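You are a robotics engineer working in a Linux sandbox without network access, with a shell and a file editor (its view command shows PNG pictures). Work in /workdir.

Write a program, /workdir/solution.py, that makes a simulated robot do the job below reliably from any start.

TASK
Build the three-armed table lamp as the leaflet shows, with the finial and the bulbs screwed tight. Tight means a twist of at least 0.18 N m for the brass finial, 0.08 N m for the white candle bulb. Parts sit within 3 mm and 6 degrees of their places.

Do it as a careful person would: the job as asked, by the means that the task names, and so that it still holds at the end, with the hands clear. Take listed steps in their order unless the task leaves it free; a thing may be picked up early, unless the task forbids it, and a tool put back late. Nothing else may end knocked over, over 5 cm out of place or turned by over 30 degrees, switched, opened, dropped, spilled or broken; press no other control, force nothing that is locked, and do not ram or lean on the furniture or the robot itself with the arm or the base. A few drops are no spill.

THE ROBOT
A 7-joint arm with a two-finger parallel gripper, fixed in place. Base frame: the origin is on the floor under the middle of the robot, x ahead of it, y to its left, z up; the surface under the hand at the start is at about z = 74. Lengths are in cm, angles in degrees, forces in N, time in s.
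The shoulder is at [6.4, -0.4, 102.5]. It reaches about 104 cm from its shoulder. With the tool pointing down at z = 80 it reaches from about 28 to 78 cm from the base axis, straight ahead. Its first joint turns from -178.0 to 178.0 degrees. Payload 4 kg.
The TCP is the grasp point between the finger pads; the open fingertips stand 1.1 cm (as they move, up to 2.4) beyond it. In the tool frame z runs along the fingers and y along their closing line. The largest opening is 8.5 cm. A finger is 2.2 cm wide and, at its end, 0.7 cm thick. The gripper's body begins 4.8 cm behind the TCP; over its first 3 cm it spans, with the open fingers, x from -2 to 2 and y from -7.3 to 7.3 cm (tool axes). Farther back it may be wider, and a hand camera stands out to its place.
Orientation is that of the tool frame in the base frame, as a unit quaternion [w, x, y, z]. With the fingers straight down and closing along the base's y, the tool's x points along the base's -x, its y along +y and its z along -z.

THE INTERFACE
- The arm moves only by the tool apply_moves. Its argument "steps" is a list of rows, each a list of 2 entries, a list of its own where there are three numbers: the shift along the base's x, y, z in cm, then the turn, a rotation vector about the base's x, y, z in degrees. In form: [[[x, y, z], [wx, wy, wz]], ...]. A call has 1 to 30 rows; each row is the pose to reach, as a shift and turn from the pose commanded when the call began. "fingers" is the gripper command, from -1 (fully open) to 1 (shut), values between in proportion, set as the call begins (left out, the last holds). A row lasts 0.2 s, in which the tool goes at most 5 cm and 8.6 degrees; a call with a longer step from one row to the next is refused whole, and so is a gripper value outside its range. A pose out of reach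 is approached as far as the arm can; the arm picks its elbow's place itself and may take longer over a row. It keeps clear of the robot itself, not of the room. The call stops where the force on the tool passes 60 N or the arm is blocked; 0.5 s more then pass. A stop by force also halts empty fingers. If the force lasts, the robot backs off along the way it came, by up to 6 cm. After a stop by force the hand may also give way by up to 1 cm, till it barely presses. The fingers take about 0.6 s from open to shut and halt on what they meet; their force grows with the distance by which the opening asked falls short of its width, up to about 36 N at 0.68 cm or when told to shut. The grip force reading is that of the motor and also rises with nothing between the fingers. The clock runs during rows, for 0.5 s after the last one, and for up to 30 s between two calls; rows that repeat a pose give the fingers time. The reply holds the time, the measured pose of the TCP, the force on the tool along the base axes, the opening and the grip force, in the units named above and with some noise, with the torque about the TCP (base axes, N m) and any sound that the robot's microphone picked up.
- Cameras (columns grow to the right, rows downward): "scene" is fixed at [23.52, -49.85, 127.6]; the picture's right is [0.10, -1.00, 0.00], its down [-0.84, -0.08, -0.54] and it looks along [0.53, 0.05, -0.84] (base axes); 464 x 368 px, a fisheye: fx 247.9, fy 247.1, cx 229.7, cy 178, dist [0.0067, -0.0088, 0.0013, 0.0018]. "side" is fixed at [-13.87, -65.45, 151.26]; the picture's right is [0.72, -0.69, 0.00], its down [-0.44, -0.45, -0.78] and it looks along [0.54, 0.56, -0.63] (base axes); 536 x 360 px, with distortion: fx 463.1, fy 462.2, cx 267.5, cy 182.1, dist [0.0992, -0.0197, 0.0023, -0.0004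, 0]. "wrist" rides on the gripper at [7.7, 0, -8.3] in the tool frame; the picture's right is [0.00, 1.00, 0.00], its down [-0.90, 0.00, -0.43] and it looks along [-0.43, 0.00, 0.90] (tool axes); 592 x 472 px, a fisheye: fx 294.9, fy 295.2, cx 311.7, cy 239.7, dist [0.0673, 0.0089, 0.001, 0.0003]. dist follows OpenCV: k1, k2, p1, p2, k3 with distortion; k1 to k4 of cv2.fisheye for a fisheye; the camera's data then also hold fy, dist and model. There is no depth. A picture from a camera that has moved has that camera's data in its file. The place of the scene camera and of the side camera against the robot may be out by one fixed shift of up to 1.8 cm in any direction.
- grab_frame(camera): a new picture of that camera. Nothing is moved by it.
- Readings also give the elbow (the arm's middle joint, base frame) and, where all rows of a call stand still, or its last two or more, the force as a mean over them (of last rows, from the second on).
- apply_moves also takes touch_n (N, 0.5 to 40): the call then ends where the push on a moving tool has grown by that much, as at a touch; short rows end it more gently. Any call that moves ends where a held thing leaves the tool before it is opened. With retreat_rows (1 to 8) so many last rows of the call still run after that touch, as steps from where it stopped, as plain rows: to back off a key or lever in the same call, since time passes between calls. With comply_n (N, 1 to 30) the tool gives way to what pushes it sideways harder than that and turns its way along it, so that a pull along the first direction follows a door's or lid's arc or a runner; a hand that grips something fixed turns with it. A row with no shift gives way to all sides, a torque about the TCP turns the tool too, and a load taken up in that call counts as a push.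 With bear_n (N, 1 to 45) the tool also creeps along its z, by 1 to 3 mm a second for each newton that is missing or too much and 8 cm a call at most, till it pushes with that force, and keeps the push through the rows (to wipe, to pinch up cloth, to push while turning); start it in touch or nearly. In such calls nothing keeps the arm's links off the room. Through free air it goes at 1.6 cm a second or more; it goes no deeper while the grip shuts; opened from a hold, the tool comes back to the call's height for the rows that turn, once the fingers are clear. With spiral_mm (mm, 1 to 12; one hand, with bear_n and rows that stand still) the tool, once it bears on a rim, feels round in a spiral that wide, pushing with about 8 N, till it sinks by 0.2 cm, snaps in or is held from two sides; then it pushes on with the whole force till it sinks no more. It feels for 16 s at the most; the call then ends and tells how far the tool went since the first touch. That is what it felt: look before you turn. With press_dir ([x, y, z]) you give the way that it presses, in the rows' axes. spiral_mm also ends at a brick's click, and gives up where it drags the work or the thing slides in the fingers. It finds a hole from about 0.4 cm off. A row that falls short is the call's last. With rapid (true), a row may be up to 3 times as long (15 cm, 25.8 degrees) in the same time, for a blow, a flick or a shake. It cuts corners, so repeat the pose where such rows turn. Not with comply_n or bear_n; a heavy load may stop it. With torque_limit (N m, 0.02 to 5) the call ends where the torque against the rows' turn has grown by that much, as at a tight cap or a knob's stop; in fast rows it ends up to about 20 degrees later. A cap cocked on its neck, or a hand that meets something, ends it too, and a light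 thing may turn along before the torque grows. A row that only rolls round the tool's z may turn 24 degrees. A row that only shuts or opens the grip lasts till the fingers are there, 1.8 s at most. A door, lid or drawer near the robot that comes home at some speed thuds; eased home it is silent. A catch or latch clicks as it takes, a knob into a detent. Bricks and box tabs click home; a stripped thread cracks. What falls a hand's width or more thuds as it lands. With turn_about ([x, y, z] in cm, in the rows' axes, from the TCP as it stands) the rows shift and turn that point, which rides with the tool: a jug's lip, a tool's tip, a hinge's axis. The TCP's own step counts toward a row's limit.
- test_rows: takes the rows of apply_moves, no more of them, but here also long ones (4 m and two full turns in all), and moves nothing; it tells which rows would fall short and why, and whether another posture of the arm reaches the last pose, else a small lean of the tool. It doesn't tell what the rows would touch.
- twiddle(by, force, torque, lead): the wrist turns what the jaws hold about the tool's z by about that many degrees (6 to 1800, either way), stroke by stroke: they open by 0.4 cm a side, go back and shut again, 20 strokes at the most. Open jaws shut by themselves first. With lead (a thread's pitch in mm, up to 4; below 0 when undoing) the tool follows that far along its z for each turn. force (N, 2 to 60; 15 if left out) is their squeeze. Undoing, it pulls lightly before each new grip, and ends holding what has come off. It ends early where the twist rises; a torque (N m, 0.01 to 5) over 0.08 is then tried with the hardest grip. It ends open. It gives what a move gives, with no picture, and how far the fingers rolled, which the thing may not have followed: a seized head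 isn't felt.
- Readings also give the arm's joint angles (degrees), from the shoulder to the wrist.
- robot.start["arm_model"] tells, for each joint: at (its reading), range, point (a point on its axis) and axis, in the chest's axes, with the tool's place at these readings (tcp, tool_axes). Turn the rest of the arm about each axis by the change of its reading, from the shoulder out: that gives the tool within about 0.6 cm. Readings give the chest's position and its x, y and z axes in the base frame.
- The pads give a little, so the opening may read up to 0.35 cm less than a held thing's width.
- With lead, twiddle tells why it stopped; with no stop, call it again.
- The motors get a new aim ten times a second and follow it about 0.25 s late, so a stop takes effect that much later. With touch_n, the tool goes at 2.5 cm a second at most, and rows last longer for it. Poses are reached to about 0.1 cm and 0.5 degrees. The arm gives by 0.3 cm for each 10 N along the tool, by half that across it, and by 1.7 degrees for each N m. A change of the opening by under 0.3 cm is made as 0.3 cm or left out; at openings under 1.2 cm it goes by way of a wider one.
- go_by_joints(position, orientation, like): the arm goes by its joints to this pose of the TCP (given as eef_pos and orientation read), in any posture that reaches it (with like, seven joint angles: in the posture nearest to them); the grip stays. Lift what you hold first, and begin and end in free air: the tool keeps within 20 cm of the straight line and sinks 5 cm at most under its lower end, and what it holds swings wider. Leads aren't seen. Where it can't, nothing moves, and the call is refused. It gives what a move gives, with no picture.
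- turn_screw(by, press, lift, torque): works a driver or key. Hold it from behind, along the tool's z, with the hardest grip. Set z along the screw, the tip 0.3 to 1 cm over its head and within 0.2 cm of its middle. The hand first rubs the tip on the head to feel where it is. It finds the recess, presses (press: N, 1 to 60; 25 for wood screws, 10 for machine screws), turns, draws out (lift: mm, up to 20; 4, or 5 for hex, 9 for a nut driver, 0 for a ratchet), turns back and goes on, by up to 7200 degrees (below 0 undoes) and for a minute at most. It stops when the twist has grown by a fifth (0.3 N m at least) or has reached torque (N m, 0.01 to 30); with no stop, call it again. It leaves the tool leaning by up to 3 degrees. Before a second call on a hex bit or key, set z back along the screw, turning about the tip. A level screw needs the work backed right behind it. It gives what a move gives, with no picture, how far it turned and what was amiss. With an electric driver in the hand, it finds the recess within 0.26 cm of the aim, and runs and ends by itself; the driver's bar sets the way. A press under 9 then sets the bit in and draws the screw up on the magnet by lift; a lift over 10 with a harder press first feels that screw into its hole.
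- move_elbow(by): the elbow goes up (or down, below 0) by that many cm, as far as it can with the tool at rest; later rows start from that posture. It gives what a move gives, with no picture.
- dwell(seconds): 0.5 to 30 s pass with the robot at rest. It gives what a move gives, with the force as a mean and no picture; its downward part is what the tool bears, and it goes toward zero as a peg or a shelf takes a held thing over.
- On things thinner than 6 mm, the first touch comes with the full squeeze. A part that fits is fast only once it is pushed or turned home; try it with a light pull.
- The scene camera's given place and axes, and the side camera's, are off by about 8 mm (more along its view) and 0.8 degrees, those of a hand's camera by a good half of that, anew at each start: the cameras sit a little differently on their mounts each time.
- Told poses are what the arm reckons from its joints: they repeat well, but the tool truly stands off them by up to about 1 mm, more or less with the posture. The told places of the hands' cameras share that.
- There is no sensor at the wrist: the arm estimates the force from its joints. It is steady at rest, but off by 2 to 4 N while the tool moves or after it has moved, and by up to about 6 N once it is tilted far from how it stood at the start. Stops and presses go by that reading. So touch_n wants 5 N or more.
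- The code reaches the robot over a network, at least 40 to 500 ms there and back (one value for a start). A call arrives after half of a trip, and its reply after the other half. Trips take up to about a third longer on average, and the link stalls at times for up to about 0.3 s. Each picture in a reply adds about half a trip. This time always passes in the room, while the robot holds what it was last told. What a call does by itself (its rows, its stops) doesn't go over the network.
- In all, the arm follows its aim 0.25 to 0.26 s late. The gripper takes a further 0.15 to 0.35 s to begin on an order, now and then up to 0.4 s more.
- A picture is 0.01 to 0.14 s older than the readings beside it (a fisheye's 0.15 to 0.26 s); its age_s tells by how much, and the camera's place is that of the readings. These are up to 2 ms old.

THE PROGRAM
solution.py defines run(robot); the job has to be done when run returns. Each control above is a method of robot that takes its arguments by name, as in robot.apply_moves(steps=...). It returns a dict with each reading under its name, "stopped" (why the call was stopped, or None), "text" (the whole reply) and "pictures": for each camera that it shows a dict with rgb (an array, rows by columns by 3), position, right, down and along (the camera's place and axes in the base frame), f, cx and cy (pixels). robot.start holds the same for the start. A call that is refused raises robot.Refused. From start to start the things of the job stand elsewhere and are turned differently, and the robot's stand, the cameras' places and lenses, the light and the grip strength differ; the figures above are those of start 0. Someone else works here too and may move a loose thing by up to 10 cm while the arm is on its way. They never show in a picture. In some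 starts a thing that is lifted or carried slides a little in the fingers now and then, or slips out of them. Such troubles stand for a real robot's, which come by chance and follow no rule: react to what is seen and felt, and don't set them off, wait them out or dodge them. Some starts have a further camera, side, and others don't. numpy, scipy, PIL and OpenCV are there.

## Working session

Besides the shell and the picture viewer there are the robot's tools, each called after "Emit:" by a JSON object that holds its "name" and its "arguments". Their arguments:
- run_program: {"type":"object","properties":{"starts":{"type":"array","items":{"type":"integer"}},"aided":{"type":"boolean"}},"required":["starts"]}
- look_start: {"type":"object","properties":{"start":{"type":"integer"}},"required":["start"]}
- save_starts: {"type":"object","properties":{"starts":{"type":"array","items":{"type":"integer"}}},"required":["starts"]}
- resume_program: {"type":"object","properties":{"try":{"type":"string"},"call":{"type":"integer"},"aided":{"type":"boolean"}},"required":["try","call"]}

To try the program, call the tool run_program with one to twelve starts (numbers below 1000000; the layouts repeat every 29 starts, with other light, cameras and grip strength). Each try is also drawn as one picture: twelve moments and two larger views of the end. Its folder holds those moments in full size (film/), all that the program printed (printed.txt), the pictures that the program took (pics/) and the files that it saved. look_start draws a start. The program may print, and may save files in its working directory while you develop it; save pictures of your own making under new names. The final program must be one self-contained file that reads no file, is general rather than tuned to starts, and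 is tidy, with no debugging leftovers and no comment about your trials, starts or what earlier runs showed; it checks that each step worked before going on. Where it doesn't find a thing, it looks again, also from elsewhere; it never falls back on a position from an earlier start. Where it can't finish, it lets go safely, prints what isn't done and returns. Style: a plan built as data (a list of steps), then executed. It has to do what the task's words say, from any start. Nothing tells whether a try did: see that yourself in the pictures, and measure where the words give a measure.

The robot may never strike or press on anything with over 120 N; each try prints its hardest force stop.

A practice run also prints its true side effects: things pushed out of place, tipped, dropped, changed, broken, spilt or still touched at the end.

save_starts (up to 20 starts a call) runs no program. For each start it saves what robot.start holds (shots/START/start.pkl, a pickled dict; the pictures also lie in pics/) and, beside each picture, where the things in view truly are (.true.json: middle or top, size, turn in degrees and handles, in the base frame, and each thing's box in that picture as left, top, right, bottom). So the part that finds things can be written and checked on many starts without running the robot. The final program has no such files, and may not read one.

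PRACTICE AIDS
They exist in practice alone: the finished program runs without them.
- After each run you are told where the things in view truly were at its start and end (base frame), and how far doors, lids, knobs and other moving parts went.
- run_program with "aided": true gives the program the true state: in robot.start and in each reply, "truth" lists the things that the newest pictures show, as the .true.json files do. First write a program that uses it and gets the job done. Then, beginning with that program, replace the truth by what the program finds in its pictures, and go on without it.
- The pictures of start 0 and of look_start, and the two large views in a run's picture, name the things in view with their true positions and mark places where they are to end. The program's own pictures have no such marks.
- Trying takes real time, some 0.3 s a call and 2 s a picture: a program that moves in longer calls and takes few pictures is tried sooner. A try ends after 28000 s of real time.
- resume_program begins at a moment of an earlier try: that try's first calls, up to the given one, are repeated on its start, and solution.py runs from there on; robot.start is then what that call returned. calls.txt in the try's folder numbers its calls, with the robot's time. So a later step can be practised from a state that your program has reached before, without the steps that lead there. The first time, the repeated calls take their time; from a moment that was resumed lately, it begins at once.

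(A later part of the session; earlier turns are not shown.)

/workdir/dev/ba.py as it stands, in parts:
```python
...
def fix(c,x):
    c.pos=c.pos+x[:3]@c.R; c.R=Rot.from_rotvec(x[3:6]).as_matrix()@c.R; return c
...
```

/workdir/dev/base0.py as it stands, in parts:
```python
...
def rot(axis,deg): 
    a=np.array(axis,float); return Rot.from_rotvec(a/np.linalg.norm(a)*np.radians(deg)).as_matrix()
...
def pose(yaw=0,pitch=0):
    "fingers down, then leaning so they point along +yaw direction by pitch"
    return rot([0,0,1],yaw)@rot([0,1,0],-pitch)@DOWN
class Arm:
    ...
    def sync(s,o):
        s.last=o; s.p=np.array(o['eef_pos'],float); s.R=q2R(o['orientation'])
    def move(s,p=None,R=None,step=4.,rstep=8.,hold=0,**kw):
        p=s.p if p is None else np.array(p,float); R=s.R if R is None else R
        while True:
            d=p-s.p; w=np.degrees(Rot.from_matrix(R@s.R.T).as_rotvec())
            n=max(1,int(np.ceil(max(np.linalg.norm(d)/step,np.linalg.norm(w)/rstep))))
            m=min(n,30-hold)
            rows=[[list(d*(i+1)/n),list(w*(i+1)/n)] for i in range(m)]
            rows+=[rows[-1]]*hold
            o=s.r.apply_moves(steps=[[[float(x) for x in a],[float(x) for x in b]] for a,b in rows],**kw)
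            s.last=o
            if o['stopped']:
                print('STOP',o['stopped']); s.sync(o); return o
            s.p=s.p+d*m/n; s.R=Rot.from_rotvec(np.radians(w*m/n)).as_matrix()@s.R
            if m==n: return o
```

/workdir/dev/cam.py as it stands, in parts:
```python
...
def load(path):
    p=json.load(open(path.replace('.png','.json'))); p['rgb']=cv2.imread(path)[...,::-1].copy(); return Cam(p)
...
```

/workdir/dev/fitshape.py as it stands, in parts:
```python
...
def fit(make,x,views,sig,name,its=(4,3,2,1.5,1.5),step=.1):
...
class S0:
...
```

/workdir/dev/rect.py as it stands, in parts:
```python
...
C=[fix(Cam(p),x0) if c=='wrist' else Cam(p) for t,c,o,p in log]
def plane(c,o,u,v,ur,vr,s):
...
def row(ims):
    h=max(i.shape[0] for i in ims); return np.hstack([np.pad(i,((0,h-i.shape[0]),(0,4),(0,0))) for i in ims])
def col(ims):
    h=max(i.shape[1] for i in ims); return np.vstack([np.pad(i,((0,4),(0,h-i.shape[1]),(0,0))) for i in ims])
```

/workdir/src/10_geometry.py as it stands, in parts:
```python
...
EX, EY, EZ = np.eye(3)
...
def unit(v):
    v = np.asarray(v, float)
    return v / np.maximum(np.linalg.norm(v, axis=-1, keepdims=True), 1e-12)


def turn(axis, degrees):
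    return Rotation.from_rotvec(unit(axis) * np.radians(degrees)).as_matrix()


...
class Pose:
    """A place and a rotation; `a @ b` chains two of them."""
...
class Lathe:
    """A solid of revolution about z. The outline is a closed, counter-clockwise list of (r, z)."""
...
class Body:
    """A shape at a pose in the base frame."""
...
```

View /workdir/v/a.png

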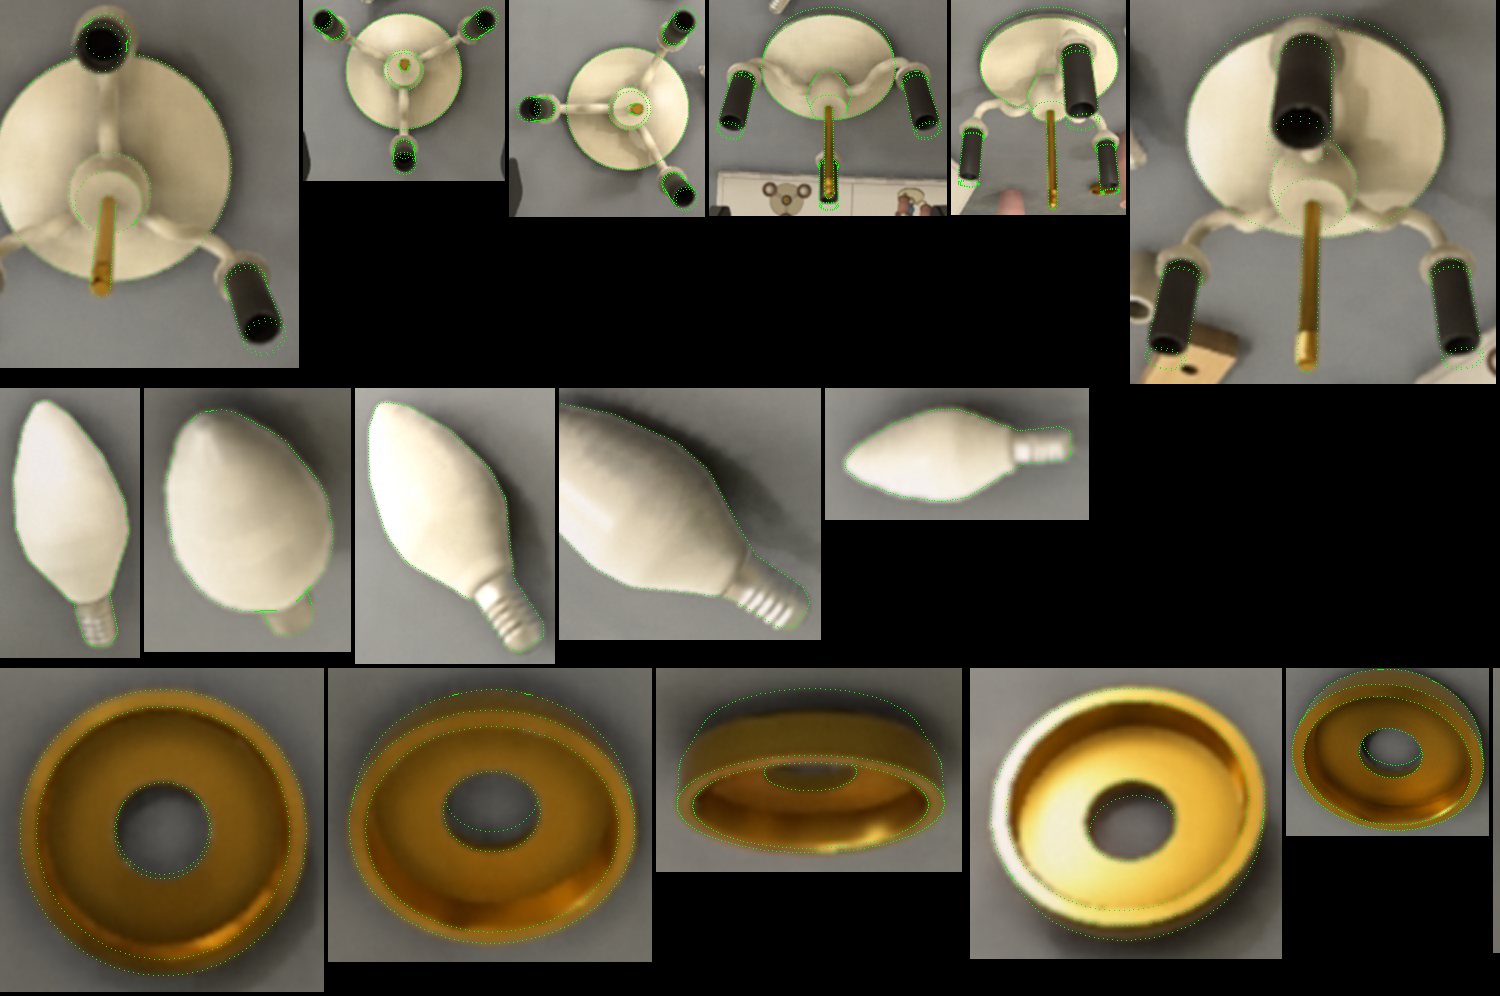

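```bash
cd /workdir && cat > /tmp/c.py <<'E'
import sys; sys.path.insert(0,'dev')
from fitshape import *
ims=[]
def go(*a,**k): x,im=fit(*a,**k); ims.append(im); return x
def lamp(x):
    R,ro,ri,z0,z1,rd,hd,rr,zr,zt,zh,rh,rs=x[3:16]
    so=[Lathe([(0,0),(rd,0),(rd,hd),(1.2,2),(0,2)],1),Lathe([(0,zh),(rr,zh),(rr,zr),(.12,zt),(0,zt)],1),Lathe([(0,2),(1.2,2),(x[16],x[17]),(rh,zh),(0,zh)],1)]
    for a in (0,120,240):
        at=turn(EZ,a)@EX*R
        so+=[Lathe([(ri,z0),(ro,z0),(ro,z1),(ri,z1)],1,at),Lathe([(0,z0-1),(.5,z0-1),(rs,z0-.2),(rs,z0),(0,z0)],1,at)]
    return Body('',Pose([x[0],x[1],73.95],turn(EZ,x[2]*10)),S0(*so))
print('x y yaw R,ro,ri,z0,z1,rd,hd,rr,zr,zt,zh,rh,rs,hubr,hubz')
go(lamp,[52.9,-5,0,7.9,.92,.68,6.7,11.2,6.5,.7,.35,14.2,14.5,5.7,1.6,1.4,2,4],list(range(1,12)),[.3]*18,'lamp',its=(6,5,4,3,3,2,2,1.5,1.5),step=.25)
l=ims.pop(); w=l.shape[1]
st=lambda x,outl: Body('',Pose([x[0],x[1],74],),S0(Lathe(outl,1)))
go(lambda x:st(x,[(x[2],0),(1.5,0),(x[3],x[8]),(x[7],x[4]),(x[5],x[4]),(x[5]-.05,.7),(x[2],x[6])]),[52.8,30.86,1,2.8,1.4,2.55,.4,2.86,.5],[24,25,26],[.3]*9,'cup')
go(lambda x:st(x,[(x[2],0),(1.5,0),(x[3],x[8]),(x[7],x[4]),(x[5],x[4]),(x[5]-.05,.7),(x[2],x[6])]),[41.1,28.7,1,2.8,1.4,2.55,.4,2.86,.5],[24,26,0],[.3]*9,'cup')
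c=C[9]; 
ex,ey=EX,EY
cv2.imwrite('v/a.png',col([l[:,-1200:],row([ims[0],plane(C[4],[76,0,74],ex,ey,(-4,4),(-25,25),8),plane(C[9],[76,0,74],-ey,unit([np.sin(.61),0,np.cos(.61)]),(-25,25),(-3,38),10)])]))
E
python3 /tmp/c.py; cat > /tmp/d.py <<'E'
import sys; sys.path.insert(0,'dev')
from rect import *
L={n:fix(load(f'runs/004_start0/pics/{n}_wrist.png'),x0) for n in ['007','011','018','014']}
f=lambda x,y:[591-(x%888)/1.5,471-(y%708)/1.5]
print(tri([L['011'],L['014']],[f(1590,252),f(1512,820)]))
print(tri([L['007'],L['018']],[f(265,292),f(271,855)]),tri([L['007'],L['018']],[f(271,640),f(258,1224)]),tri([L['011'],L['014']],[f(1555,531),f(1565,1067)]))
print(L['018'].hit(f(251,1380),74))
E
python3 /tmp/d.py
```

```text
x y yaw R,ro,ri,z0,z1,rd,hd,rr,zr,zt,zh,rh,rs,hubr,hubz
lamp [53.03, -4.96, -0.0, 7.78, 0.94, 0.76, 6.55, 10.77, 6.59, 1.04, 0.35, 14.12, 14.44, 5.63, 1.59, 1.05, 2.06, 3.93] shift [0.0, -0.3, -0.4, -0.6, -0.2, -0.6, 0.0, -0.7, 0.3, -0.5, 0.4, -0.2, 0.0, -0.3, -0.1, -0.4, -0.6, 0.1, 0.2, -0.8, -0.1, -0.6] med 0.18
cup [52.78, 30.86, 1.01, 2.8, 1.54, 2.52, 0.66, 2.86, 0.58] shift [-0.1, 1.4, -0.3, 0.2, -0.8, -1.4] med 0.13
cup [41.17, 28.82, 1.02, 2.88, 1.49, 2.55, 0.6, 2.88, 0.62] shift [0.3, 1.3, -0.2, -1.5, -0.6, -0.6] med 0.18
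[ 84.24650654 -20.13313228 100.47953958]
[88.35242548 17.83773833 97.82335182] [79.79174266 18.47386307 82.60704991] [ 80.27211041 -21.16614977  90.95950178]
[75.30446009 20.03483156 74.        ]
```

View /workdir/v/a.png

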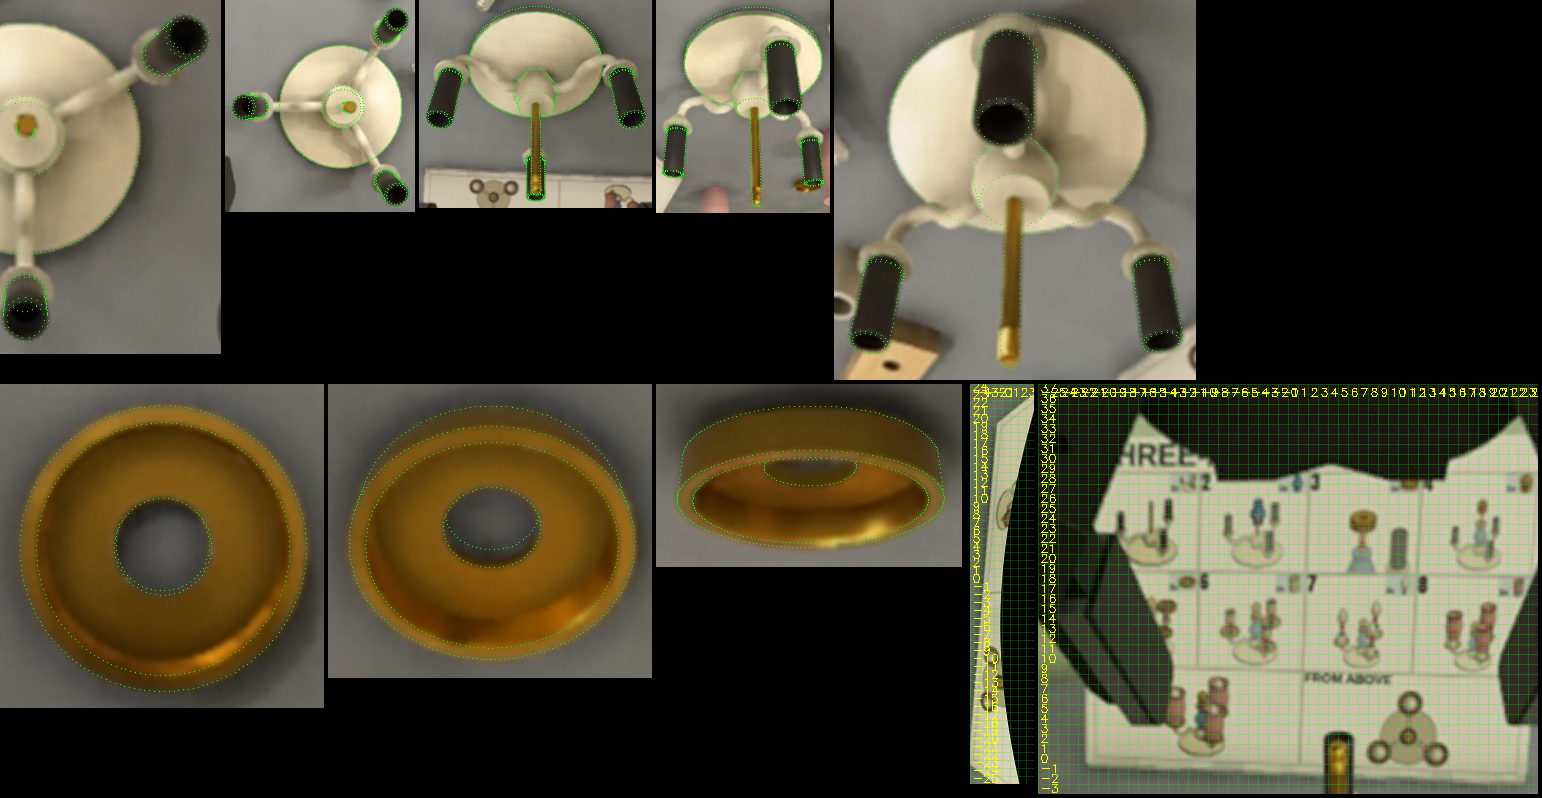

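```bash
cd /workdir && cat > dev/exp_base.py <<'E'
def tip(w): return -3.3+np.sqrt(5.75**2-(w/2-.57)**2)
def fing(w): return float(np.clip(1-w/4.25,-1,1))
class X:
    def __init__(s,robot): s.r=robot; s.a=Arm(robot); s.log=[]
    def snap(s,tag,cam='wrist'):
        o=s.r.grab_frame(camera=cam); s.log.append((tag,cam,{k:v for k,v in s.a.last.items() if k not in('pictures',)},o['pictures'][cam])); pickle.dump(s.log,open('log.pkl','wb'))
    def say(s,tag,name=None,o=None):
        o=o or s.a.last
        known=('stopped','text','time_s','eef_pos','orientation','contact_force','ft_torque','width','grasp_force','joint angles','elbow',"joints allow a turn about the tool's z of",'chest position','chest axes','truth','pictures')
        print(tag,o['time_s'],o['eef_pos'],'F',o['contact_force'],'T',o['ft_torque'],'w',o['width'],o['grasp_force'],'j',np.round(o['joint angles']).astype(int).tolist(),o['stopped'],{k:v for k,v in o.items() if k not in known})
        if name:
            for n in (name,'base'):
                ts=[t for t in o.get('truth',[]) if n in t['name']]
                if ts:
                    t=min(ts,key=lambda t:np.linalg.norm(np.array(t['centre'])-o['eef_pos'])); print('      ',n,t['centre'],t['yaw'],t['tilt'],{k:v for k,v in t.items() if k not in('name','centre','size','yaw','tilt','foot_top_z')},end='')
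            print()
    def over(s,p,R,z=104):
        a=s.a; a.move([a.p[0],a.p[1],max(a.p[2],92)]); a.move([45,0,z],pose(180)); a.move([p[0],p[1],min(z,max(p[2],92))],R); a.move(p,hold=1)
    def pick(s,xy,z,w,name,yaw=180):
        a=s.a; s.over([*xy,z+6],pose(yaw)); a.move(fingers=fing(w+2.5),hold=2); s.snap('pre '+name); a.move([*xy,z],step=2,hold=1); s.say('down',name); s.snap('down '+name)
        a.move(fingers=1.); s.say('shut',name); s.snap('shut '+name); a.move([*xy,z+6],step=2); s.say('lift',name)
    def put(s,xy,zhov,zend,w,name,yaw=180,release=True):
        a=s.a; s.over([*xy,zhov],pose(yaw)); s.say('hover',name); s.snap('hover '+name)
        a.move([*xy,zend],step=.4,touch_n=6); s.say('in',name); a.last=s.r.dwell(seconds=.5); s.say('dwell'); s.snap('in '+name)
        if release:
            a.move(fingers=fing(w+1.2)); s.say('open',name); a.move([*xy,zhov]); s.say('up',name)
E
cat dev/base0.py dev/exp_base.py > solution.py; cat >> solution.py <<'E'
def run(robot):
    x=X(robot); a=x.a; L=np.array([53.0,-5.0])
    a.move([40,20,104],pose(-90)); x.say('a'); a.move([45,0,104],pose(-179)); x.say('b')
    x.pick([68.73,-27.98],78,3.7,'baluster'); x.put(L,74+14.4+4+1,74+5.6+4-.3,3.7,'baluster')
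    x.pick([34.08,-11.03],76.55,3.1,'collar'); x.put(L,74+14.4+2.55+1,74+12+2.55-.3,3.1,'collar')
    # finial: axis bearing 58.6, tilt 84
    ax=rot([0,0,1],58.6)@rot([0,1,0],84)@[0,0,1]; c=np.array([33.78,-28.36,75.35]); g=c+ax*.3
    R=pose(58.6,-40); z=R[:,2]; p=g-z*1.6
    x.over(p-z*6,R); a.move(fingers=fing(5.5),hold=2); x.snap('pre finial'); a.move(p,step=1.5,hold=1); x.say('down','finial'); a.move(fingers=1.); x.say('shut','finial'); x.snap('shut finial')
    a.move(p+[0,0,6]); x.say('lift','finial')
    foot=R.T@(c-ax*2.15-p); R2=pose(180,44)
    R2=pose(90,44); p2=np.array([44,-27,74])-R2@foot
    a.move(p+[0,0,14]); a.move(p2+[0,0,14],R2); a.move(p2+[0,0,1.5]); x.say('hover','finial'); x.snap('hover finial'); a.move(p2-[0,0,.3],step=.2,touch_n=6); x.say('stand','finial')
    a.move(fingers=fing(5)); x.say('open','finial'); a.move(p2-R2[:,2]*6); x.say('back','finial'); x.snap('back finial')
    S=L+[7.8,0]
    x.pick([52.8,30.85],76.3,5.8,'cup'); x.put(S,74+10.7+2.3+1,74+6.5+2.3-.4,5.8,'cup')
    x.pick([48.1,-19.2],78.2,2.7,'sleeve'); x.put(S,74+10.7+4.2+1,74+6.9+4.2-.4,2.7,'sleeve')
E
```

```text
(no output)
```

Emit:
{"name": "run_program", "arguments": {"starts": [0], "aided": true}}

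```text
start 0: the program ran to its end; ended at 147 s after 104 calls; force stops 0; side effects: none; picture: runs/006_start0/film.png
truly, at the start (base frame, cm): cream lamp base middle [54.3, -5.0, 81.1], turned -90.0 degrees; blue china baluster middle [68.7, -28.0, 77.2], turned -107.0 degrees; brass collar middle [34.1, -11.0, 74.6], turned -135.0 degrees; brass shade cup middle [35.2, 14.5, 74.7], turned 2.0 degrees; cream candle sleeve middle [64.3, -44.2, 75.9], turned -107.0 degrees; pink tulip shade middle [72.3, 29.0, 78.9], turned -150.0 degrees; brass shade cup middle [41.1, 28.7, 74.7], turned -171.0 degrees; cream candle sleeve middle [48.1, -19.2, 75.9], turned -178.0 degrees; pink tulip shade middle [31.7, 1.5, 78.9], turned -153.0 degrees; brass shade cup middle [52.9, 30.8, 74.7], turned 21.0 degrees; cream candle sleeve middle [33.3, -19.7, 75.9], turned 150.0 degrees; pink tulip shade middle [46.0, 12.4, 78.9], turned 32.0 degrees; brass finial middle [33.7, -28.4, 75.4], turned -122.0 degrees; white candle bulb middle [41.5, -37.0, 75.6], turned 26.0 degrees; white candle bulb middle [41.8, -6.8, 75.6], turned -140.0 degrees; white candle bulb middle [50.9, -52.5, 75.6], turned -94.0 degrees
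truly, at the end (base frame, cm): cream lamp base middle [54.3, -5.0, 81.1], turned -90.0 degrees; blue china baluster middle [53.0, -5.0, 82.7], turned -107.0 degrees; brass collar middle [53.1, -5.0, 86.5], turned -136.0 degrees; brass shade cup middle [35.2, 14.5, 74.7], turned 2.0 degrees; cream candle sleeve middle [64.3, -44.2, 75.9], turned -107.0 degrees; pink tulip shade middle [72.3, 29.0, 78.9], turned -150.0 degrees; brass shade cup middle [41.1, 28.7, 74.7], turned -171.0 degrees; cream candle sleeve middle [60.7, -5.0, 82.4], turned -179.0 degrees; pink tulip shade middle [31.7, 1.5, 78.9], turned -153.0 degrees; brass shade cup middle [60.9, -5.0, 80.7], turned 22.0 degrees; cream candle sleeve middle [33.3, -19.7, 75.9], turned 150.0 degrees; pink tulip shade middle [46.0, 12.4, 78.9], turned 32.0 degrees; brass finial middle [44.0, -27.0, 76.1], turned -90.0 degrees; white candle bulb middle [41.5, -37.0, 75.6], turned 26.0 degrees; white candle bulb middle [41.8, -6.8, 75.6], turned -140.0 degrees; white candle bulb middle [50.9, -52.5, 75.6], turned -94.0 degrees
 {}
in 116.6 [60.81, -5.03, 82.35] F [0.2, -0.5, 0.1] T [0.06, 0.18, 0.09] w 5.73 35.9 j [-3, 45, 4, 82, -4, 53, 8] None {}
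       cup [60.8, -5.0, 80.8] 21.0 0 {}       base [54.3, -5.0, 81.1] -90.0 0 {}
dwell 117.7 [60.83, -5.03, 82.4] F [0.3, -0.4, 0.1] T [0.05, 0.19, 0.09] w 5.73 36.3 j [-3, 45, 4, 82, -4, 53, 8] None {'mean force': [0.3, -0.49, 0.11]}
open 119.1 [60.83, -5.02, 82.4] F [0.1, -0.4, 0.4] T [0.05, 0.15, 0.1] w 7.04 0.0 j [-3, 45, 4, 82, -4, 53, 8] None {'mean force': [0.27, -0.46, 0.33]}
       cup [60.9, -5.0, 80.7] 22.0 0 {}       base [54.3, -5.0, 81.1] -90.0 0 {}
up 120.2 [60.74, -5.03, 88.01] F [-1.2, -0.7, -0.8] T [0.06, -0.1, -0.03] w 7.04 0.0 j [-3, 41, 4, 79, -3, 61, 8] None {}
       cup [60.9, -5.0, 80.7] 22.0 0 {}       base [54.3, -5.0, 81.1] -90.0 0 {}
down 129.2 [48.08, -19.24, 78.16] F [-1.0, -0.7, 1.9] T [0.05, -0.03, 0.06] w 5.24 0.0 j [-21, 41, 6, 103, -7, 37, 31] None {}
       sleeve [48.1, -19.2, 75.9] -178.0 0 {}       base [54.3, -5.0, 81.1] -90.0 0 {}
shut 131.3 [48.08, -19.25, 78.2] F [-0.8, -0.6, 1.9] T [0.04, 0.0, 0.06] w 2.55 35.4 j [-21, 41, 6, 103, -7, 37, 31] None {'mean force': [-0.91, -0.65, 1.89]}
       sleeve [48.0, -19.2, 76.0] -179.0 0 {}       base [54.3, -5.0, 81.1] -90.0 0 {}
lift 132.8 [48.07, -19.22, 84.2] F [-0.9, -0.8, -0.6] T [0.11, -0.12, -0.12] w 2.55 36.0 j [-20, 34, 7, 100, -6, 46, 30] None {}
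       sleeve [48.0, -19.2, 82.0] -179.0 0 {}       base [54.3, -5.0, 81.1] -90.0 0 {}
hover 140.1 [60.81, -5.04, 89.84] F [-2.0, -1.4, 0.2] T [0.16, -0.15, 0.04] w 2.55 36.4 j [-3, 40, 5, 77, -4, 64, 8] None {}
       sleeve [60.8, -5.0, 87.6] -179.0 0 {}       base [54.3, -5.0, 81.1] -90.0 0 {}
in 143.7 [60.79, -5.06, 84.68] F [-0.6, -1.2, 2.1] T [0.21, -0.14, 0.01] w 2.55 36.2 j [-3, 43, 5, 80, -4, 56, 9] None {}
       sleeve [60.7, -5.0, 82.4] -179.0 0 {}       base [54.3, -5.0, 81.1] -90.0 0 {}
dwell 144.9 [60.79, -5.06, 84.68] F [-1.0, -1.1, 2.0] T [0.2, -0.14, 0.02] w 2.55 35.9 j [-3, 43, 5, 80, -4, 56, 9] None {'mean force': [-0.86, -1.19, 2.12]}
open 146.1 [60.78, -5.06, 84.67] F [-1.1, -1.3, 1.7] T [0.22, -0.15, 0.02] w 3.89 0.1 j [-3, 43, 5, 81, -4, 56, 9] None {'mean force': [-1.05, -1.26, 1.71]}
       sleeve [60.7, -5.0, 82.4] -179.0 0 {}       base [54.3, -5.0, 81.1] -90.0 0 {}
up 147.1 [60.78, -5.03, 89.85] F [-0.6, 0.2, -0.4] T [-0.01, -0.02, -0.05] w 3.89 0.0 j [-3, 40, 5, 77, -4, 64, 8] None {}
       sleeve [60.7, -5.0, 82.4] -179.0 0 {}       base [54.3, -5.0, 81.1] -90.0 0 {}
```

```bash
cd /workdir; cat runs/006_start0/printed.txt | cut -c1-330 | head -75
```

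```text
a 3.2 [40.0, 20.0, 103.94] F [-0.7, -0.2, -0.1] T [0.05, -0.03, -0.05] w 8.51 0.1 j [41, 13, 13, 94, -3, 74, 63] None {}
b 6.2 [45.03, -0.02, 104.01] F [-1.9, 0.0, -1.2] T [-0.02, -0.15, 0.01] w 8.51 0.1 j [28, 13, 36, 95, -8, 75, 10] None {}
down 15.0 [68.74, -27.97, 77.97] F [0.0, -1.3, 1.2] T [0.13, -0.02, -0.03] w 6.21 0.0 j [-15, 69, 32, 42, -31, 75, 36] None {}
       baluster [68.7, -28.0, 77.2] -107.0 0 {}       base [54.3, -5.0, 81.1] -90.0 0 {}
shut 17.1 [68.71, -28.0, 77.97] F [-0.2, -1.3, 1.7] T [0.19, 0.0, -0.01] w 3.52 35.9 j [-15, 69, 32, 42, -31, 75, 36] None {'mean force': [-0.18, -1.31, 1.57]}
       baluster [68.7, -28.0, 77.2] -107.0 0 {}       base [54.3, -5.0, 81.1] -90.0 0 {}
lift 18.5 [68.73, -28.02, 83.93] F [-1.4, 0.0, -0.3] T [0.04, -0.23, -0.01] w 3.52 35.5 j [-16, 66, 32, 38, -29, 82, 34] None {}
       baluster [68.7, -28.0, 83.2] -107.0 0 {}       base [54.3, -5.0, 81.1] -90.0 0 {}
hover 26.4 [52.97, -5.02, 93.43] F [-1.2, -0.9, 0.2] T [0.12, -0.1, -0.11] w 3.52 36.2 j [17, 31, 36, 92, -20, 64, 24] None {'mean force': [-1.18, -0.96, 0.19]}
       baluster [53.0, -5.0, 92.6] -107.0 0 {}       base [54.3, -5.0, 81.1] -90.0 0 {}
STOP stopped in row 26: the force on the tool changed by as much as was asked; the commanded pose now lies on the row's line, as far along as the tool got
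in 33.0 [53.02, -5.0, 83.48] F [-1.1, -0.4, 2.1] T [-0.04, -0.15, 0.03] w 3.52 35.0 j [14, 39, 31, 99, -25, 49, 28] stopped in row 26: the force on the tool changed by as much as was asked; the commanded pose now lies on the row's line, as far along as the tool got {'stopped in row 26': "the force on the tool changed by as much 
       baluster [53.0, -5.0, 82.7] -107.0 0 {}       base [54.3, -5.0, 81.1] -90.0 0 {}
dwell 34.1 [53.02, -5.0, 83.48] F [-1.2, -0.4, 2.0] T [-0.04, -0.14, 0.03] w 3.52 35.6 j [14, 39, 31, 99, -25, 49, 28] None {'mean force': [-1.16, -0.4, 2.12]}
open 35.5 [53.02, -5.01, 83.48] F [-1.2, -0.4, 2.1] T [-0.04, -0.15, 0.04] w 4.97 0.1 j [14, 39, 31, 99, -25, 49, 28] None {'mean force': [-1.18, -0.39, 2.11]}
       baluster [53.0, -5.0, 82.7] -107.0 0 {}       base [54.3, -5.0, 81.1] -90.0 0 {}
up 36.9 [52.93, -5.04, 93.4] F [-1.4, -1.0, 0.4] T [0.08, -0.26, -0.01] w 4.97 0.1 j [16, 30, 34, 92, -19, 63, 23] None {}
       baluster [53.0, -5.0, 82.7] -107.0 0 {}       base [54.3, -5.0, 81.1] -90.0 0 {}
down 45.6 [33.97, -11.06, 76.58] F [-0.3, -0.1, -0.2] T [-0.05, 0.05, 0.05] w 5.63 0.1 j [-7, 33, 20, 134, -37, 18, 59] None {}
       collar [34.1, -11.0, 74.6] -135.0 0 {}       base [54.3, -5.0, 81.1] -90.0 0 {}
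shut 47.1 [34.01, -11.05, 76.61] F [-1.3, -0.8, 0.1] T [0.05, -0.1, -0.02] w 3.15 35.6 j [-7, 33, 20, 134, -37, 18, 59] None {'mean force': [-1.12, -0.49, 0.22]}
       collar [34.0, -11.0, 74.6] -135.0 1 {}       base [54.3, -5.0, 81.1] -90.0 0 {}
lift 48.6 [33.99, -11.04, 82.58] F [-0.8, 0.3, 0.3] T [-0.09, -0.06, -0.07] w 3.15 35.9 j [5, 24, 34, 132, -26, 30, 50] None {}
       collar [34.0, -11.0, 80.6] -135.0 1 {}       base [54.3, -5.0, 81.1] -90.0 0 {}
hover 53.9 [52.97, -5.06, 91.9] F [0.1, -0.2, 0.8] T [0.05, 0.11, -0.06] w 3.15 35.8 j [17, 32, 35, 93, -20, 61, 24] None {}
       collar [53.0, -5.1, 89.9] -136.0 1 {}       base [54.3, -5.0, 81.1] -90.0 0 {}
in 56.7 [53.03, -4.99, 88.48] F [-1.8, 0.1, 5.1] T [0.04, -0.14, 0.11] w 3.15 35.7 j [16, 34, 35, 96, -23, 57, 26] None {}
       collar [53.1, -5.0, 86.5] -136.0 0 {}       base [54.3, -5.0, 81.1] -90.0 0 {}
dwell 57.8 [53.03, -4.99, 88.48] F [-1.7, 0.1, 5.1] T [0.03, -0.13, 0.11] w 3.15 35.9 j [16, 34, 35, 96, -23, 57, 26] None {'mean force': [-1.7, 0.07, 5.05]}
open 59.2 [52.98, -5.03, 88.26] F [-1.3, 0.2, 1.4] T [-0.08, -0.15, 0.13] w 4.32 0.1 j [16, 35, 35, 96, -23, 56, 27] None {'mean force': [-1.5, 0.12, 2.68]}
       collar [53.1, -5.0, 86.5] -136.0 0 {}       base [54.3, -5.0, 81.1] -90.0 0 {}
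up 60.8 [52.95, -5.05, 91.87] F [-0.9, 0.2, 0.5] T [-0.06, -0.01, -0.03] w 4.32 0.0 j [17, 32, 36, 94, -20, 61, 25] None {}
       collar [53.1, -5.0, 86.5] -136.0 0 {}       base [54.3, -5.0, 81.1] -90.0 0 {}
down 73.0 [34.44, -27.22, 76.56] F [-1.3, 0.8, 1.4] T [0.07, -0.04, 0.21] w 5.52 0.1 j [20, 61, 53, 117, -12, 28, -92] None {}
       finial [33.7, -28.4, 75.4] -122.0 84 {}       base [54.3, -5.0, 81.1] -90.0 0 {}
shut 74.7 [34.45, -27.21, 76.58] F [-1.4, 1.0, 1.5] T [0.04, -0.05, 0.22] w 2.81 35.4 j [20, 61, 53, 117, -12, 28, -92] None {'mean force': [-1.39, 0.9, 1.44]}
       finial [33.7, -28.4, 75.4] -119.0 84 {}       base [54.3, -5.0, 81.1] -90.0 0 {}
lift 76.0 [34.47, -27.17, 82.63] F [-1.8, -0.6, -0.9] T [0.02, -0.04, 0.11] w 2.81 36.3 j [23, 54, 59, 117, -8, 35, -90] None {}
       finial [33.7, -28.3, 81.4] -119.0 84 {}       base [54.3, -5.0, 81.1] -90.0 0 {}
hover 81.7 [44.04, -28.12, 79.14] F [0.5, 0.1, 0.0] T [-0.14, 0.07, 0.15] w 2.81 35.7 j [-43, 65, 21, 65, -40, 96, -19] None {}
       finial [44.0, -27.1, 77.7] -90.0 0 {}       base [54.3, -5.0, 81.1] -90.0 0 {}
STOP stopped in row 9: the force on the tool changed by as much as was asked; the commanded pose now lies on the row's line, as far along as the tool got
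stand 84.6 [43.99, -28.07, 77.63] F [0.1, -0.6, 0.5] T [-0.07, -0.05, 0.14] w 2.81 36.1 j [-43, 66, 21, 65, -40, 94, -18] stopped in row 9: the force on the tool changed by as much as was asked; the commanded pose now lies on the row's line, as far along as the tool got {'stopped in row 9': "the force on the tool changed by as m
       finial [44.0, -27.0, 76.2] -90.0 0 {}       base [54.3, -5.0, 81.1] -90.0 0 {}
open 85.8 [43.99, -28.07, 77.62] F [0.1, -0.5, 0.3] T [-0.11, -0.05, 0.14] w 5.04 0.0 j [-43, 66, 21, 65, -40, 94, -18] None {'mean force': [0.13, -0.51, 0.29]}
       finial [44.0, -27.0, 76.1] -90.0 0 {}       base [54.3, -5.0, 81.1] -90.0 0 {}
back 86.8 [43.93, -32.3, 81.98] F [0.9, 0.2, 0.2] T [-0.04, 0.12, -0.08] w 5.04 0.1 j [-47, 67, 21, 54, -39, 104, -22] None {}
       finial [44.0, -27.0, 76.1] -90.0 0 {}       base [54.3, -5.0, 81.1] -90.0 0 {}
down 100.5 [52.8, 30.79, 76.18] F [-1.6, -0.4, 1.1] T [0.03, -0.26, 0.21] w 8.33 0.0 j [33, 52, -1, 81, 1, 47, -34] None {}
       cup [52.9, 30.8, 74.7] 21.0 0 {}       base [54.3, -5.0, 81.1] -90.0 0 {}
shut 102.6 [52.82, 30.79, 76.24] F [-1.5, -0.5, 1.3] T [0.04, -0.24, 0.18] w 5.73 35.7 j [33, 52, -1, 81, 1, 47, -34] None {'mean force': [-1.53, -0.48, 1.23]}
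       cup [52.9, 30.8, 74.7] 21.0 0 {}       base [54.3, -5.0, 81.1] -90.0 0 {}
lift 104.0 [52.83, 30.78, 82.27] F [0.5, -0.1, 0.2] T [0.04, 0.16, 0.01] w 5.73 35.3 j [32, 46, -1, 79, 1, 54, -34] None {}
       cup [52.9, 30.8, 80.7] 21.0 0 {}       base [54.3, -5.0, 81.1] -90.0 0 {}
hover 112.8 [60.76, -5.11, 87.95] F [-1.8, -1.5, 1.1] T [0.05, -0.13, 0.1] w 5.73 35.8 j [-3, 41, 4, 79, -4, 61, 8] None {}
       cup [60.8, -5.1, 86.4] 21.0 0 {}       base [54.3, -5.0, 81.1] -90.0 0 {}
in 116.6 [60.81, -5.03, 82.35] F [0.2, -0.5, 0.1] T [0.06, 0.18, 0.09] w 5.73 35.9 j [-3, 45, 4, 82, -4, 53, 8] None {}
       cup [60.8, -5.0, 80.8] 21.0 0 {}       base [54.3, -5.0, 81.1] -90.0 0 {}
dwell 117.7 [60.83, -5.03, 82.4] F [0.3, -0.4, 0.1] T [0.05, 0.19, 0.09] w 5.73 36.3 j [-3, 45, 4, 82, -4, 53, 8] None {'mean force': [0.3, -0.49, 0.11]}
open 119.1 [60.83, -5.02, 82.4] F [0.1, -0.4, 0.4] T [0.05, 0.15, 0.1] w 7.04 0.0 j [-3, 45, 4, 82, -4, 53, 8] None {'mean force': [0.27, -0.46, 0.33]}
       cup [60.9, -5.0, 80.7] 22.0 0 {}       base [54.3, -5.0, 81.1] -90.0 0 {}
up 120.2 [60.74, -5.03, 88.01] F [-1.2, -0.7, -0.8] T [0.06, -0.1, -0.03] w 7.04 0.0 j [-3, 41, 4, 79, -3, 61, 8] None {}
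       cup [60.9, -5.0, 80.7] 22.0 0 {}       base [54.3, -5.0, 81.1] -90.0 0 {}
down 129.2 [48.08, -19.24, 78.16] F [-1.0, -0.7, 1.9] T [0.05, -0.03, 0.06] w 5.24 0.0 j [-21, 41, 6, 103, -7, 37, 31] None {}
       sleeve [48.1, -19.2, 75.9] -178.0 0 {}       base [54.3, -5.0, 81.1] -90.0 0 {}
shut 131.3 [48.08, -19.25, 78.2] F [-0.8, -0.6, 1.9] T [0.04, 0.0, 0.06] w 2.55 35.4 j [-21, 41, 6, 103, -7, 37, 31] None {'mean force': [-0.91, -0.65, 1.89]}
       sleeve [48.0, -19.2, 76.0] -179.0 0 {}       base [54.3, -5.0, 81.1] -90.0 0 {}
lift 132.8 [48.07, -19.22, 84.2] F [-0.9, -0.8, -0.6] T [0.11, -0.12, -0.12] w 2.55 36.0 j [-20, 34, 7, 100, -6, 46, 30] None {}
       sleeve [48.0, -19.2, 82.0] -179.0 0 {}       base [54.3, -5.0, 81.1] -90.0 0 {}
hover 140.1 [60.81, -5.04, 89.84] F [-2.0, -1.4, 0.2] T [0.16, -0.15, 0.04] w 2.55 36.4 j [-3, 40, 5, 77, -4, 64, 8] None {}
       sleeve [60.8, -5.0, 87.6] -179.0 0 {}       base [54.3, -5.0, 81.1] -90.0 0 {}
in 143.7 [60.79, -5.06, 84.68] F [-0.6, -1.2, 2.1] T [0.21, -0.14, 0.01] w 2.55 36.2 j [-3, 43, 5, 80, -4, 56, 9] None {}
       sleeve [60.7, -5.0, 82.4] -179.0 0 {}       base [54.3, -5.0, 81.1] -90.0 0 {}
dwell 144.9 [60.79, -5.06, 84.68] F [-1.0, -1.1, 2.0] T [0.2, -0.14, 0.02] w 2.55 35.9 j [-3, 43, 5, 80, -4, 56, 9] None {'mean force': [-0.86, -1.19, 2.12]}
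open 146.1 [60.78, -5.06, 84.67] F [-1.1, -1.3, 1.7] T [0.22, -0.15, 0.02] w 3.89 0.1 j [-3, 43, 5, 81, -4, 56, 9] None {'mean force': [-1.05, -1.26, 1.71]}
```

```bash
cd /workdir && python3 - <<'E'
s=open('dev/exp_base.py').read()
s="_f=open('out.txt','w')\nimport builtins\ndef print(*a,**k): builtins.print(*a,**k,file=_f,flush=True)\n"+s
s=s.replace("if k not in known}","if k not in known and k!='mean force' and not k.startswith('stopped')}").replace("o['stopped'],{","(o['stopped'] or '')[:50],{")
open('dev/exp_base.py','w').write(s)
s=open('dev/base0.py').read().replace("print('STOP',o['stopped']); ","")
open('dev/base0.py','w').write(s)
E
cat dev/base0.py dev/exp_base.py > solution.py; cat >> solution.py <<'E'
def run(robot):
    x=X(robot); a=x.a; L=np.array([53.0,-5.0]); S=L+[7.8,0]
    x.pick([44,-27],77.3,2.8,'finial'); x.put(L,74+14.4+3.3+1,74+13+3.3-.3,2.8,'finial',release=False)
    for i in range(2):
        o=robot.twiddle(by=1800,force=20,torque=.22,lead=1.); a.sync(o); x.say('tw','finial'); x.snap('tw')
    # bulb
    ax=rot([0,0,1],-171.2)@rot([0,1,0],97)@[0,0,1]; c=np.array([50.44,-52.5,75.6]); g=c
    c=np.array([50.44,-52.5,75.6])
    R=pose(8.8,45); R=R@rot([0,0,1],180); z=R[:,2]; p=g-z*1.3
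    x.over(p-z*6,R); a.move(fingers=fing(6.),hold=2); x.snap('pre bulb'); a.move(p,step=1.5,hold=1); x.say('down','bulb'); a.move(fingers=1.); x.say('shut','bulb'); x.snap('shut bulb')
    foot=R.T@(c-ax*4.7-p); R2=pose(0,52)@rot([0,0,1],180); H=np.array([54.1,-33.95,76.1]); p2=H-R2@foot
    a.move(p+[0,0,12]); x.say('lift','bulb'); a.move(p2+[0,0,6],R2); a.move(p2+[0,0,1]); x.say('hover','bulb'); x.snap('hover bulb'); a.move(p2-[0,0,2.2],step=.2,touch_n=6); x.say('stand','bulb')
    a.move(fingers=fing(6)); x.say('open','bulb'); a.move(a.p-R2[:,2]*6); x.say('back','bulb'); x.snap('back bulb')
    zb=[t for t in a.last['truth'] if 'bulb' in t['name'] and t['tilt']<45][0]['centre'][2]-4.4
    x.pick(H[:2],zb+5.6,3.4,'bulb'); x.put(S,74+10.7+5.6+1,74+10.7+5.6-2,3.4,'bulb',release=False)
    for i in range(2):
        o=robot.twiddle(by=1800,force=20,torque=.11,lead=2.5); a.sync(o); x.say('tw','bulb'); x.snap('tw')
    a.move(a.p+[0,0,8])
    x.pick([46,12.4],74+9.8,5.8,'shade'); a.move([46,12.4,106]); a.move([*S,106]);x.snap('hover shade'); a.move([*S,74+6.9+9.8-.3],step=.6,touch_n=6); x.say('in','shade'); a.move(fingers=fing(7)); a.move(a.p+[0,0,8]); x.say('up','tulip'); x.snap('done')
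E
```

```text
(no output)
```

Emit:
{"name": "resume_program", "arguments": {"try": "006_start0", "call": 104, "aided": true}}

```text
start 0: the program crashed; ended at 331 s after 40 calls; force stops 1, the hardest at 77 N; side effects: none; picture: runs/007_start0/film.png
truly, at the start (base frame, cm): cream lamp base middle [54.3, -5.0, 81.1], turned -90.0 degrees; blue china baluster middle [68.7, -28.0, 77.2], turned -107.0 degrees; brass collar middle [34.1, -11.0, 74.6], turned -135.0 degrees; brass shade cup middle [35.2, 14.5, 74.7], turned 2.0 degrees; cream candle sleeve middle [64.3, -44.2, 75.9], turned -107.0 degrees; pink tulip shade middle [72.3, 29.0, 78.9], turned -150.0 degrees; brass shade cup middle [41.1, 28.7, 74.7], turned -171.0 degrees; cream candle sleeve middle [48.1, -19.2, 75.9], turned -178.0 degrees; pink tulip shade middle [31.7, 1.5, 78.9], turned -153.0 degrees; brass shade cup middle [52.9, 30.8, 74.7], turned 21.0 degrees; cream candle sleeve middle [33.3, -19.7, 75.9], turned 150.0 degrees; pink tulip shade middle [46.0, 12.4, 78.9], turned 32.0 degrees; brass finial middle [33.7, -28.4, 75.4], turned -122.0 degrees; white candle bulb middle [41.5, -37.0, 75.6], turned 26.0 degrees; white candle bulb middle [41.8, -6.8, 75.6], turned -140.0 degrees; white candle bulb middle [50.9, -52.5, 75.6], turned -94.0 degrees
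truly, at the end (base frame, cm): cream lamp base middle [54.3, -5.0, 81.1], turned -90.0 degrees; blue china baluster middle [53.0, -5.0, 82.7], turned -107.0 degrees; brass collar middle [53.0, -5.0, 86.5], turned -135.0 degrees; brass shade cup middle [35.2, 14.5, 74.7], turned 2.0 degrees; cream candle sleeve middle [64.3, -44.2, 75.9], turned -107.0 degrees; pink tulip shade middle [72.3, 29.0, 78.9], turned -150.0 degrees; brass shade cup middle [41.1, 28.7, 74.7], turned -171.0 degrees; cream candle sleeve middle [60.8, -5.0, 82.4], turned -179.0 degrees; pink tulip shade middle [31.7, 1.5, 78.9], turned -153.0 degrees; brass shade cup middle [60.8, -5.0, 80.7], turned 21.0 degrees; cream candle sleeve middle [33.3, -19.7, 75.9], turned 150.0 degrees; pink tulip shade middle [46.0, 12.4, 78.9], turned 32.0 degrees; brass finial middle [53.0, -5.0, 89.4], turned -131.0 degrees; white candle bulb middle [41.5, -37.0, 75.6], turned 26.0 degrees; white candle bulb middle [41.8, -6.8, 75.6], turned -140.0 degrees; white candle bulb middle [49.8, -40.0, 75.6], turned 158.0 degrees
Traceback (most recent call last):
  File "solution.py", line 74, in run
    zb=[t for t in a.last['truth'] if 'bulb' in t['name'] and t['tilt']<45][0]['centre'][2]-4.4
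       ~~~~~~~~~~~~~~~~~~~~~~~~~~~~~~~~~~~~~~~~~~~~~~~~~~~~~~~~~~~~~~~~~~~~^^^
IndexError: list index out of range
```

```bash
cd /workdir; cat runs/007_start0*/out.txt | cut -c1-520
```

```text
down 156.8 [44.05, -27.01, 77.34] F [-1.3, -0.5, 1.0] T [0.0, -0.05, 0.16] w 5.29 0.1 j [-30, 42, 8, 102, -9, 36, 44]  {}
       finial [44.0, -27.0, 76.1] -90.0 0 {}       base [54.3, -5.0, 81.1] -90.0 0 {}
shut 158.7 [44.06, -27.01, 77.36] F [-1.2, -0.6, 1.0] T [0.0, -0.06, 0.15] w 2.76 36.1 j [-30, 42, 8, 102, -9, 36, 44]  {}
       finial [44.0, -27.0, 76.2] -90.0 0 {}       base [54.3, -5.0, 81.1] -90.0 0 {}
lift 160.1 [44.01, -27.0, 83.37] F [-0.9, -1.3, -1.7] T [0.25, -0.13, -0.17] w 2.76 35.5 j [-29, 36, 10, 100, -8, 45, 42]  {}
       finial [43.9, -27.0, 82.2] -90.0 0 {}       base [54.3, -5.0, 81.1] -90.0 0 {}
hover 166.2 [53.0, -5.04, 92.73] F [-1.1, -0.5, -0.4] T [0.05, -0.11, -0.06] w 2.76 36.0 j [-2, 28, 6, 92, -3, 60, 9]  {}
       finial [52.9, -5.0, 91.5] -90.0 0 {}       base [54.3, -5.0, 81.1] -90.0 0 {}
in 168.3 [53.04, -5.0, 91.2] F [-0.9, 0.2, 1.4] T [-0.08, -0.08, 0.08] w 2.76 35.7 j [-2, 30, 5, 93, -3, 57, 9] stopped in row 6: the force on the tool changed by {}
       finial [53.0, -5.0, 90.0] -89.0 0 {}       base [54.3, -5.0, 81.1] -90.0 0 {}
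dwell 169.4 [53.04, -5.0, 91.2] F [-0.9, 0.2, 1.2] T [-0.09, -0.1, 0.06] w 2.76 36.3 j [-2, 30, 5, 93, -3, 57, 9]  {}
tw 233.2 [53.01, -5.02, 91.11] F [-0.9, -0.8, 0.7] T [0.16, 0.0, -0.04] w 4.12 0.0 j [34, 45, 70, 94, -44, 73, -175]  {'fingers rolled': 940.0, 'strokes': 6}
       finial [53.0, -5.0, 89.7] 50.0 0 {}       base [54.3, -5.0, 81.1] -90.0 0 {}
tw 305.5 [53.02, -5.05, 90.93] F [-1.4, -0.1, -0.2] T [-0.1, -0.11, -0.03] w 4.12 0.0 j [33, 44, 68, 95, -44, 71, -175]  {'fingers rolled': 900.0, 'strokes': 6}
       finial [53.0, -5.0, 89.4] -129.0 0 {}       base [54.3, -5.0, 81.1] -90.0 0 {}
down 318.2 [49.53, -52.99, 76.72] F [0.3, -3.6, 7.9] T [-0.33, 0.1, 0.11] w 6.23 1.1 j [-39, 82, 71, 74, -117, 97, -121]  {'stops so far': '1, the hardest at 77 N'}
       bulb [51.1, -52.2, 75.6] -98.0 93 {}       base [54.3, -5.0, 81.1] -90.0 0 {}
shut 320.4 [49.49, -52.8, 77.36] F [-3.6, 4.0, 17.1] T [0.0, 0.33, 0.01] w 3.61 36.4 j [-40, 82, 71, 74, -116, 97, -122]  {'stops so far': '1, the hardest at 77 N'}
       bulb [51.0, -51.8, 75.6] -109.0 96 {}       base [54.3, -5.0, 81.1] -90.0 0 {}
lift 322.5 [49.44, -52.74, 88.33] F [1.1, 2.1, 2.1] T [-0.25, 0.23, -0.24] w 3.61 35.9 j [-39, 71, 73, 73, -108, 100, -128]  {'stops so far': '1, the hardest at 77 N'}
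       bulb [50.9, -51.8, 86.6] -109.0 96 {}       base [54.3, -5.0, 81.1] -90.0 0 {}
hover 327.1 [48.86, -40.89, 79.36] F [0.6, -0.4, 6.4] T [-0.2, -0.07, 0.3] w 3.61 36.1 j [-58, 54, 14, 103, -95, 58, -168]  {'stops so far': '1, the hardest at 77 N'}
       bulb [51.2, -40.4, 78.5] -141.0 65 {}       base [54.3, -5.0, 81.1] -90.0 0 {}
stand 328.7 [48.79, -40.97, 79.34] F [1.7, -0.4, 3.0] T [-0.06, 0.14, 0.19] w 3.61 35.8 j [-58, 55, 14, 103, -95, 58, -168] stopped in row 4: the force on the tool changed by {'stops so far': '1, the hardest at 77 N'}
       bulb [51.1, -40.5, 78.5] -141.0 65 {}       base [54.3, -5.0, 81.1] -90.0 0 {}
open 329.9 [48.79, -40.87, 79.22] F [0.9, -0.8, 2.5] T [-0.02, 0.29, 0.1] w 6.07 0.0 j [-57, 54, 14, 103, -95, 58, -168]  {'stops so far': '1, the hardest at 77 N'}
       bulb [49.7, -40.5, 76.3] 176.0 66 {}       base [54.3, -5.0, 81.1] -90.0 0 {}
back 330.9 [44.01, -40.87, 83.05] F [1.4, 0.7, 3.1] T [-0.03, 0.29, -0.06] w 6.05 0.1 j [-61, 49, 16, 107, -89, 61, -169]  {'stops so far': '1, the hardest at 77 N'}
       bulb [41.5, -37.0, 75.6] 26.0 97 {}       base [54.3, -5.0, 81.1] -90.0 0 {}
```

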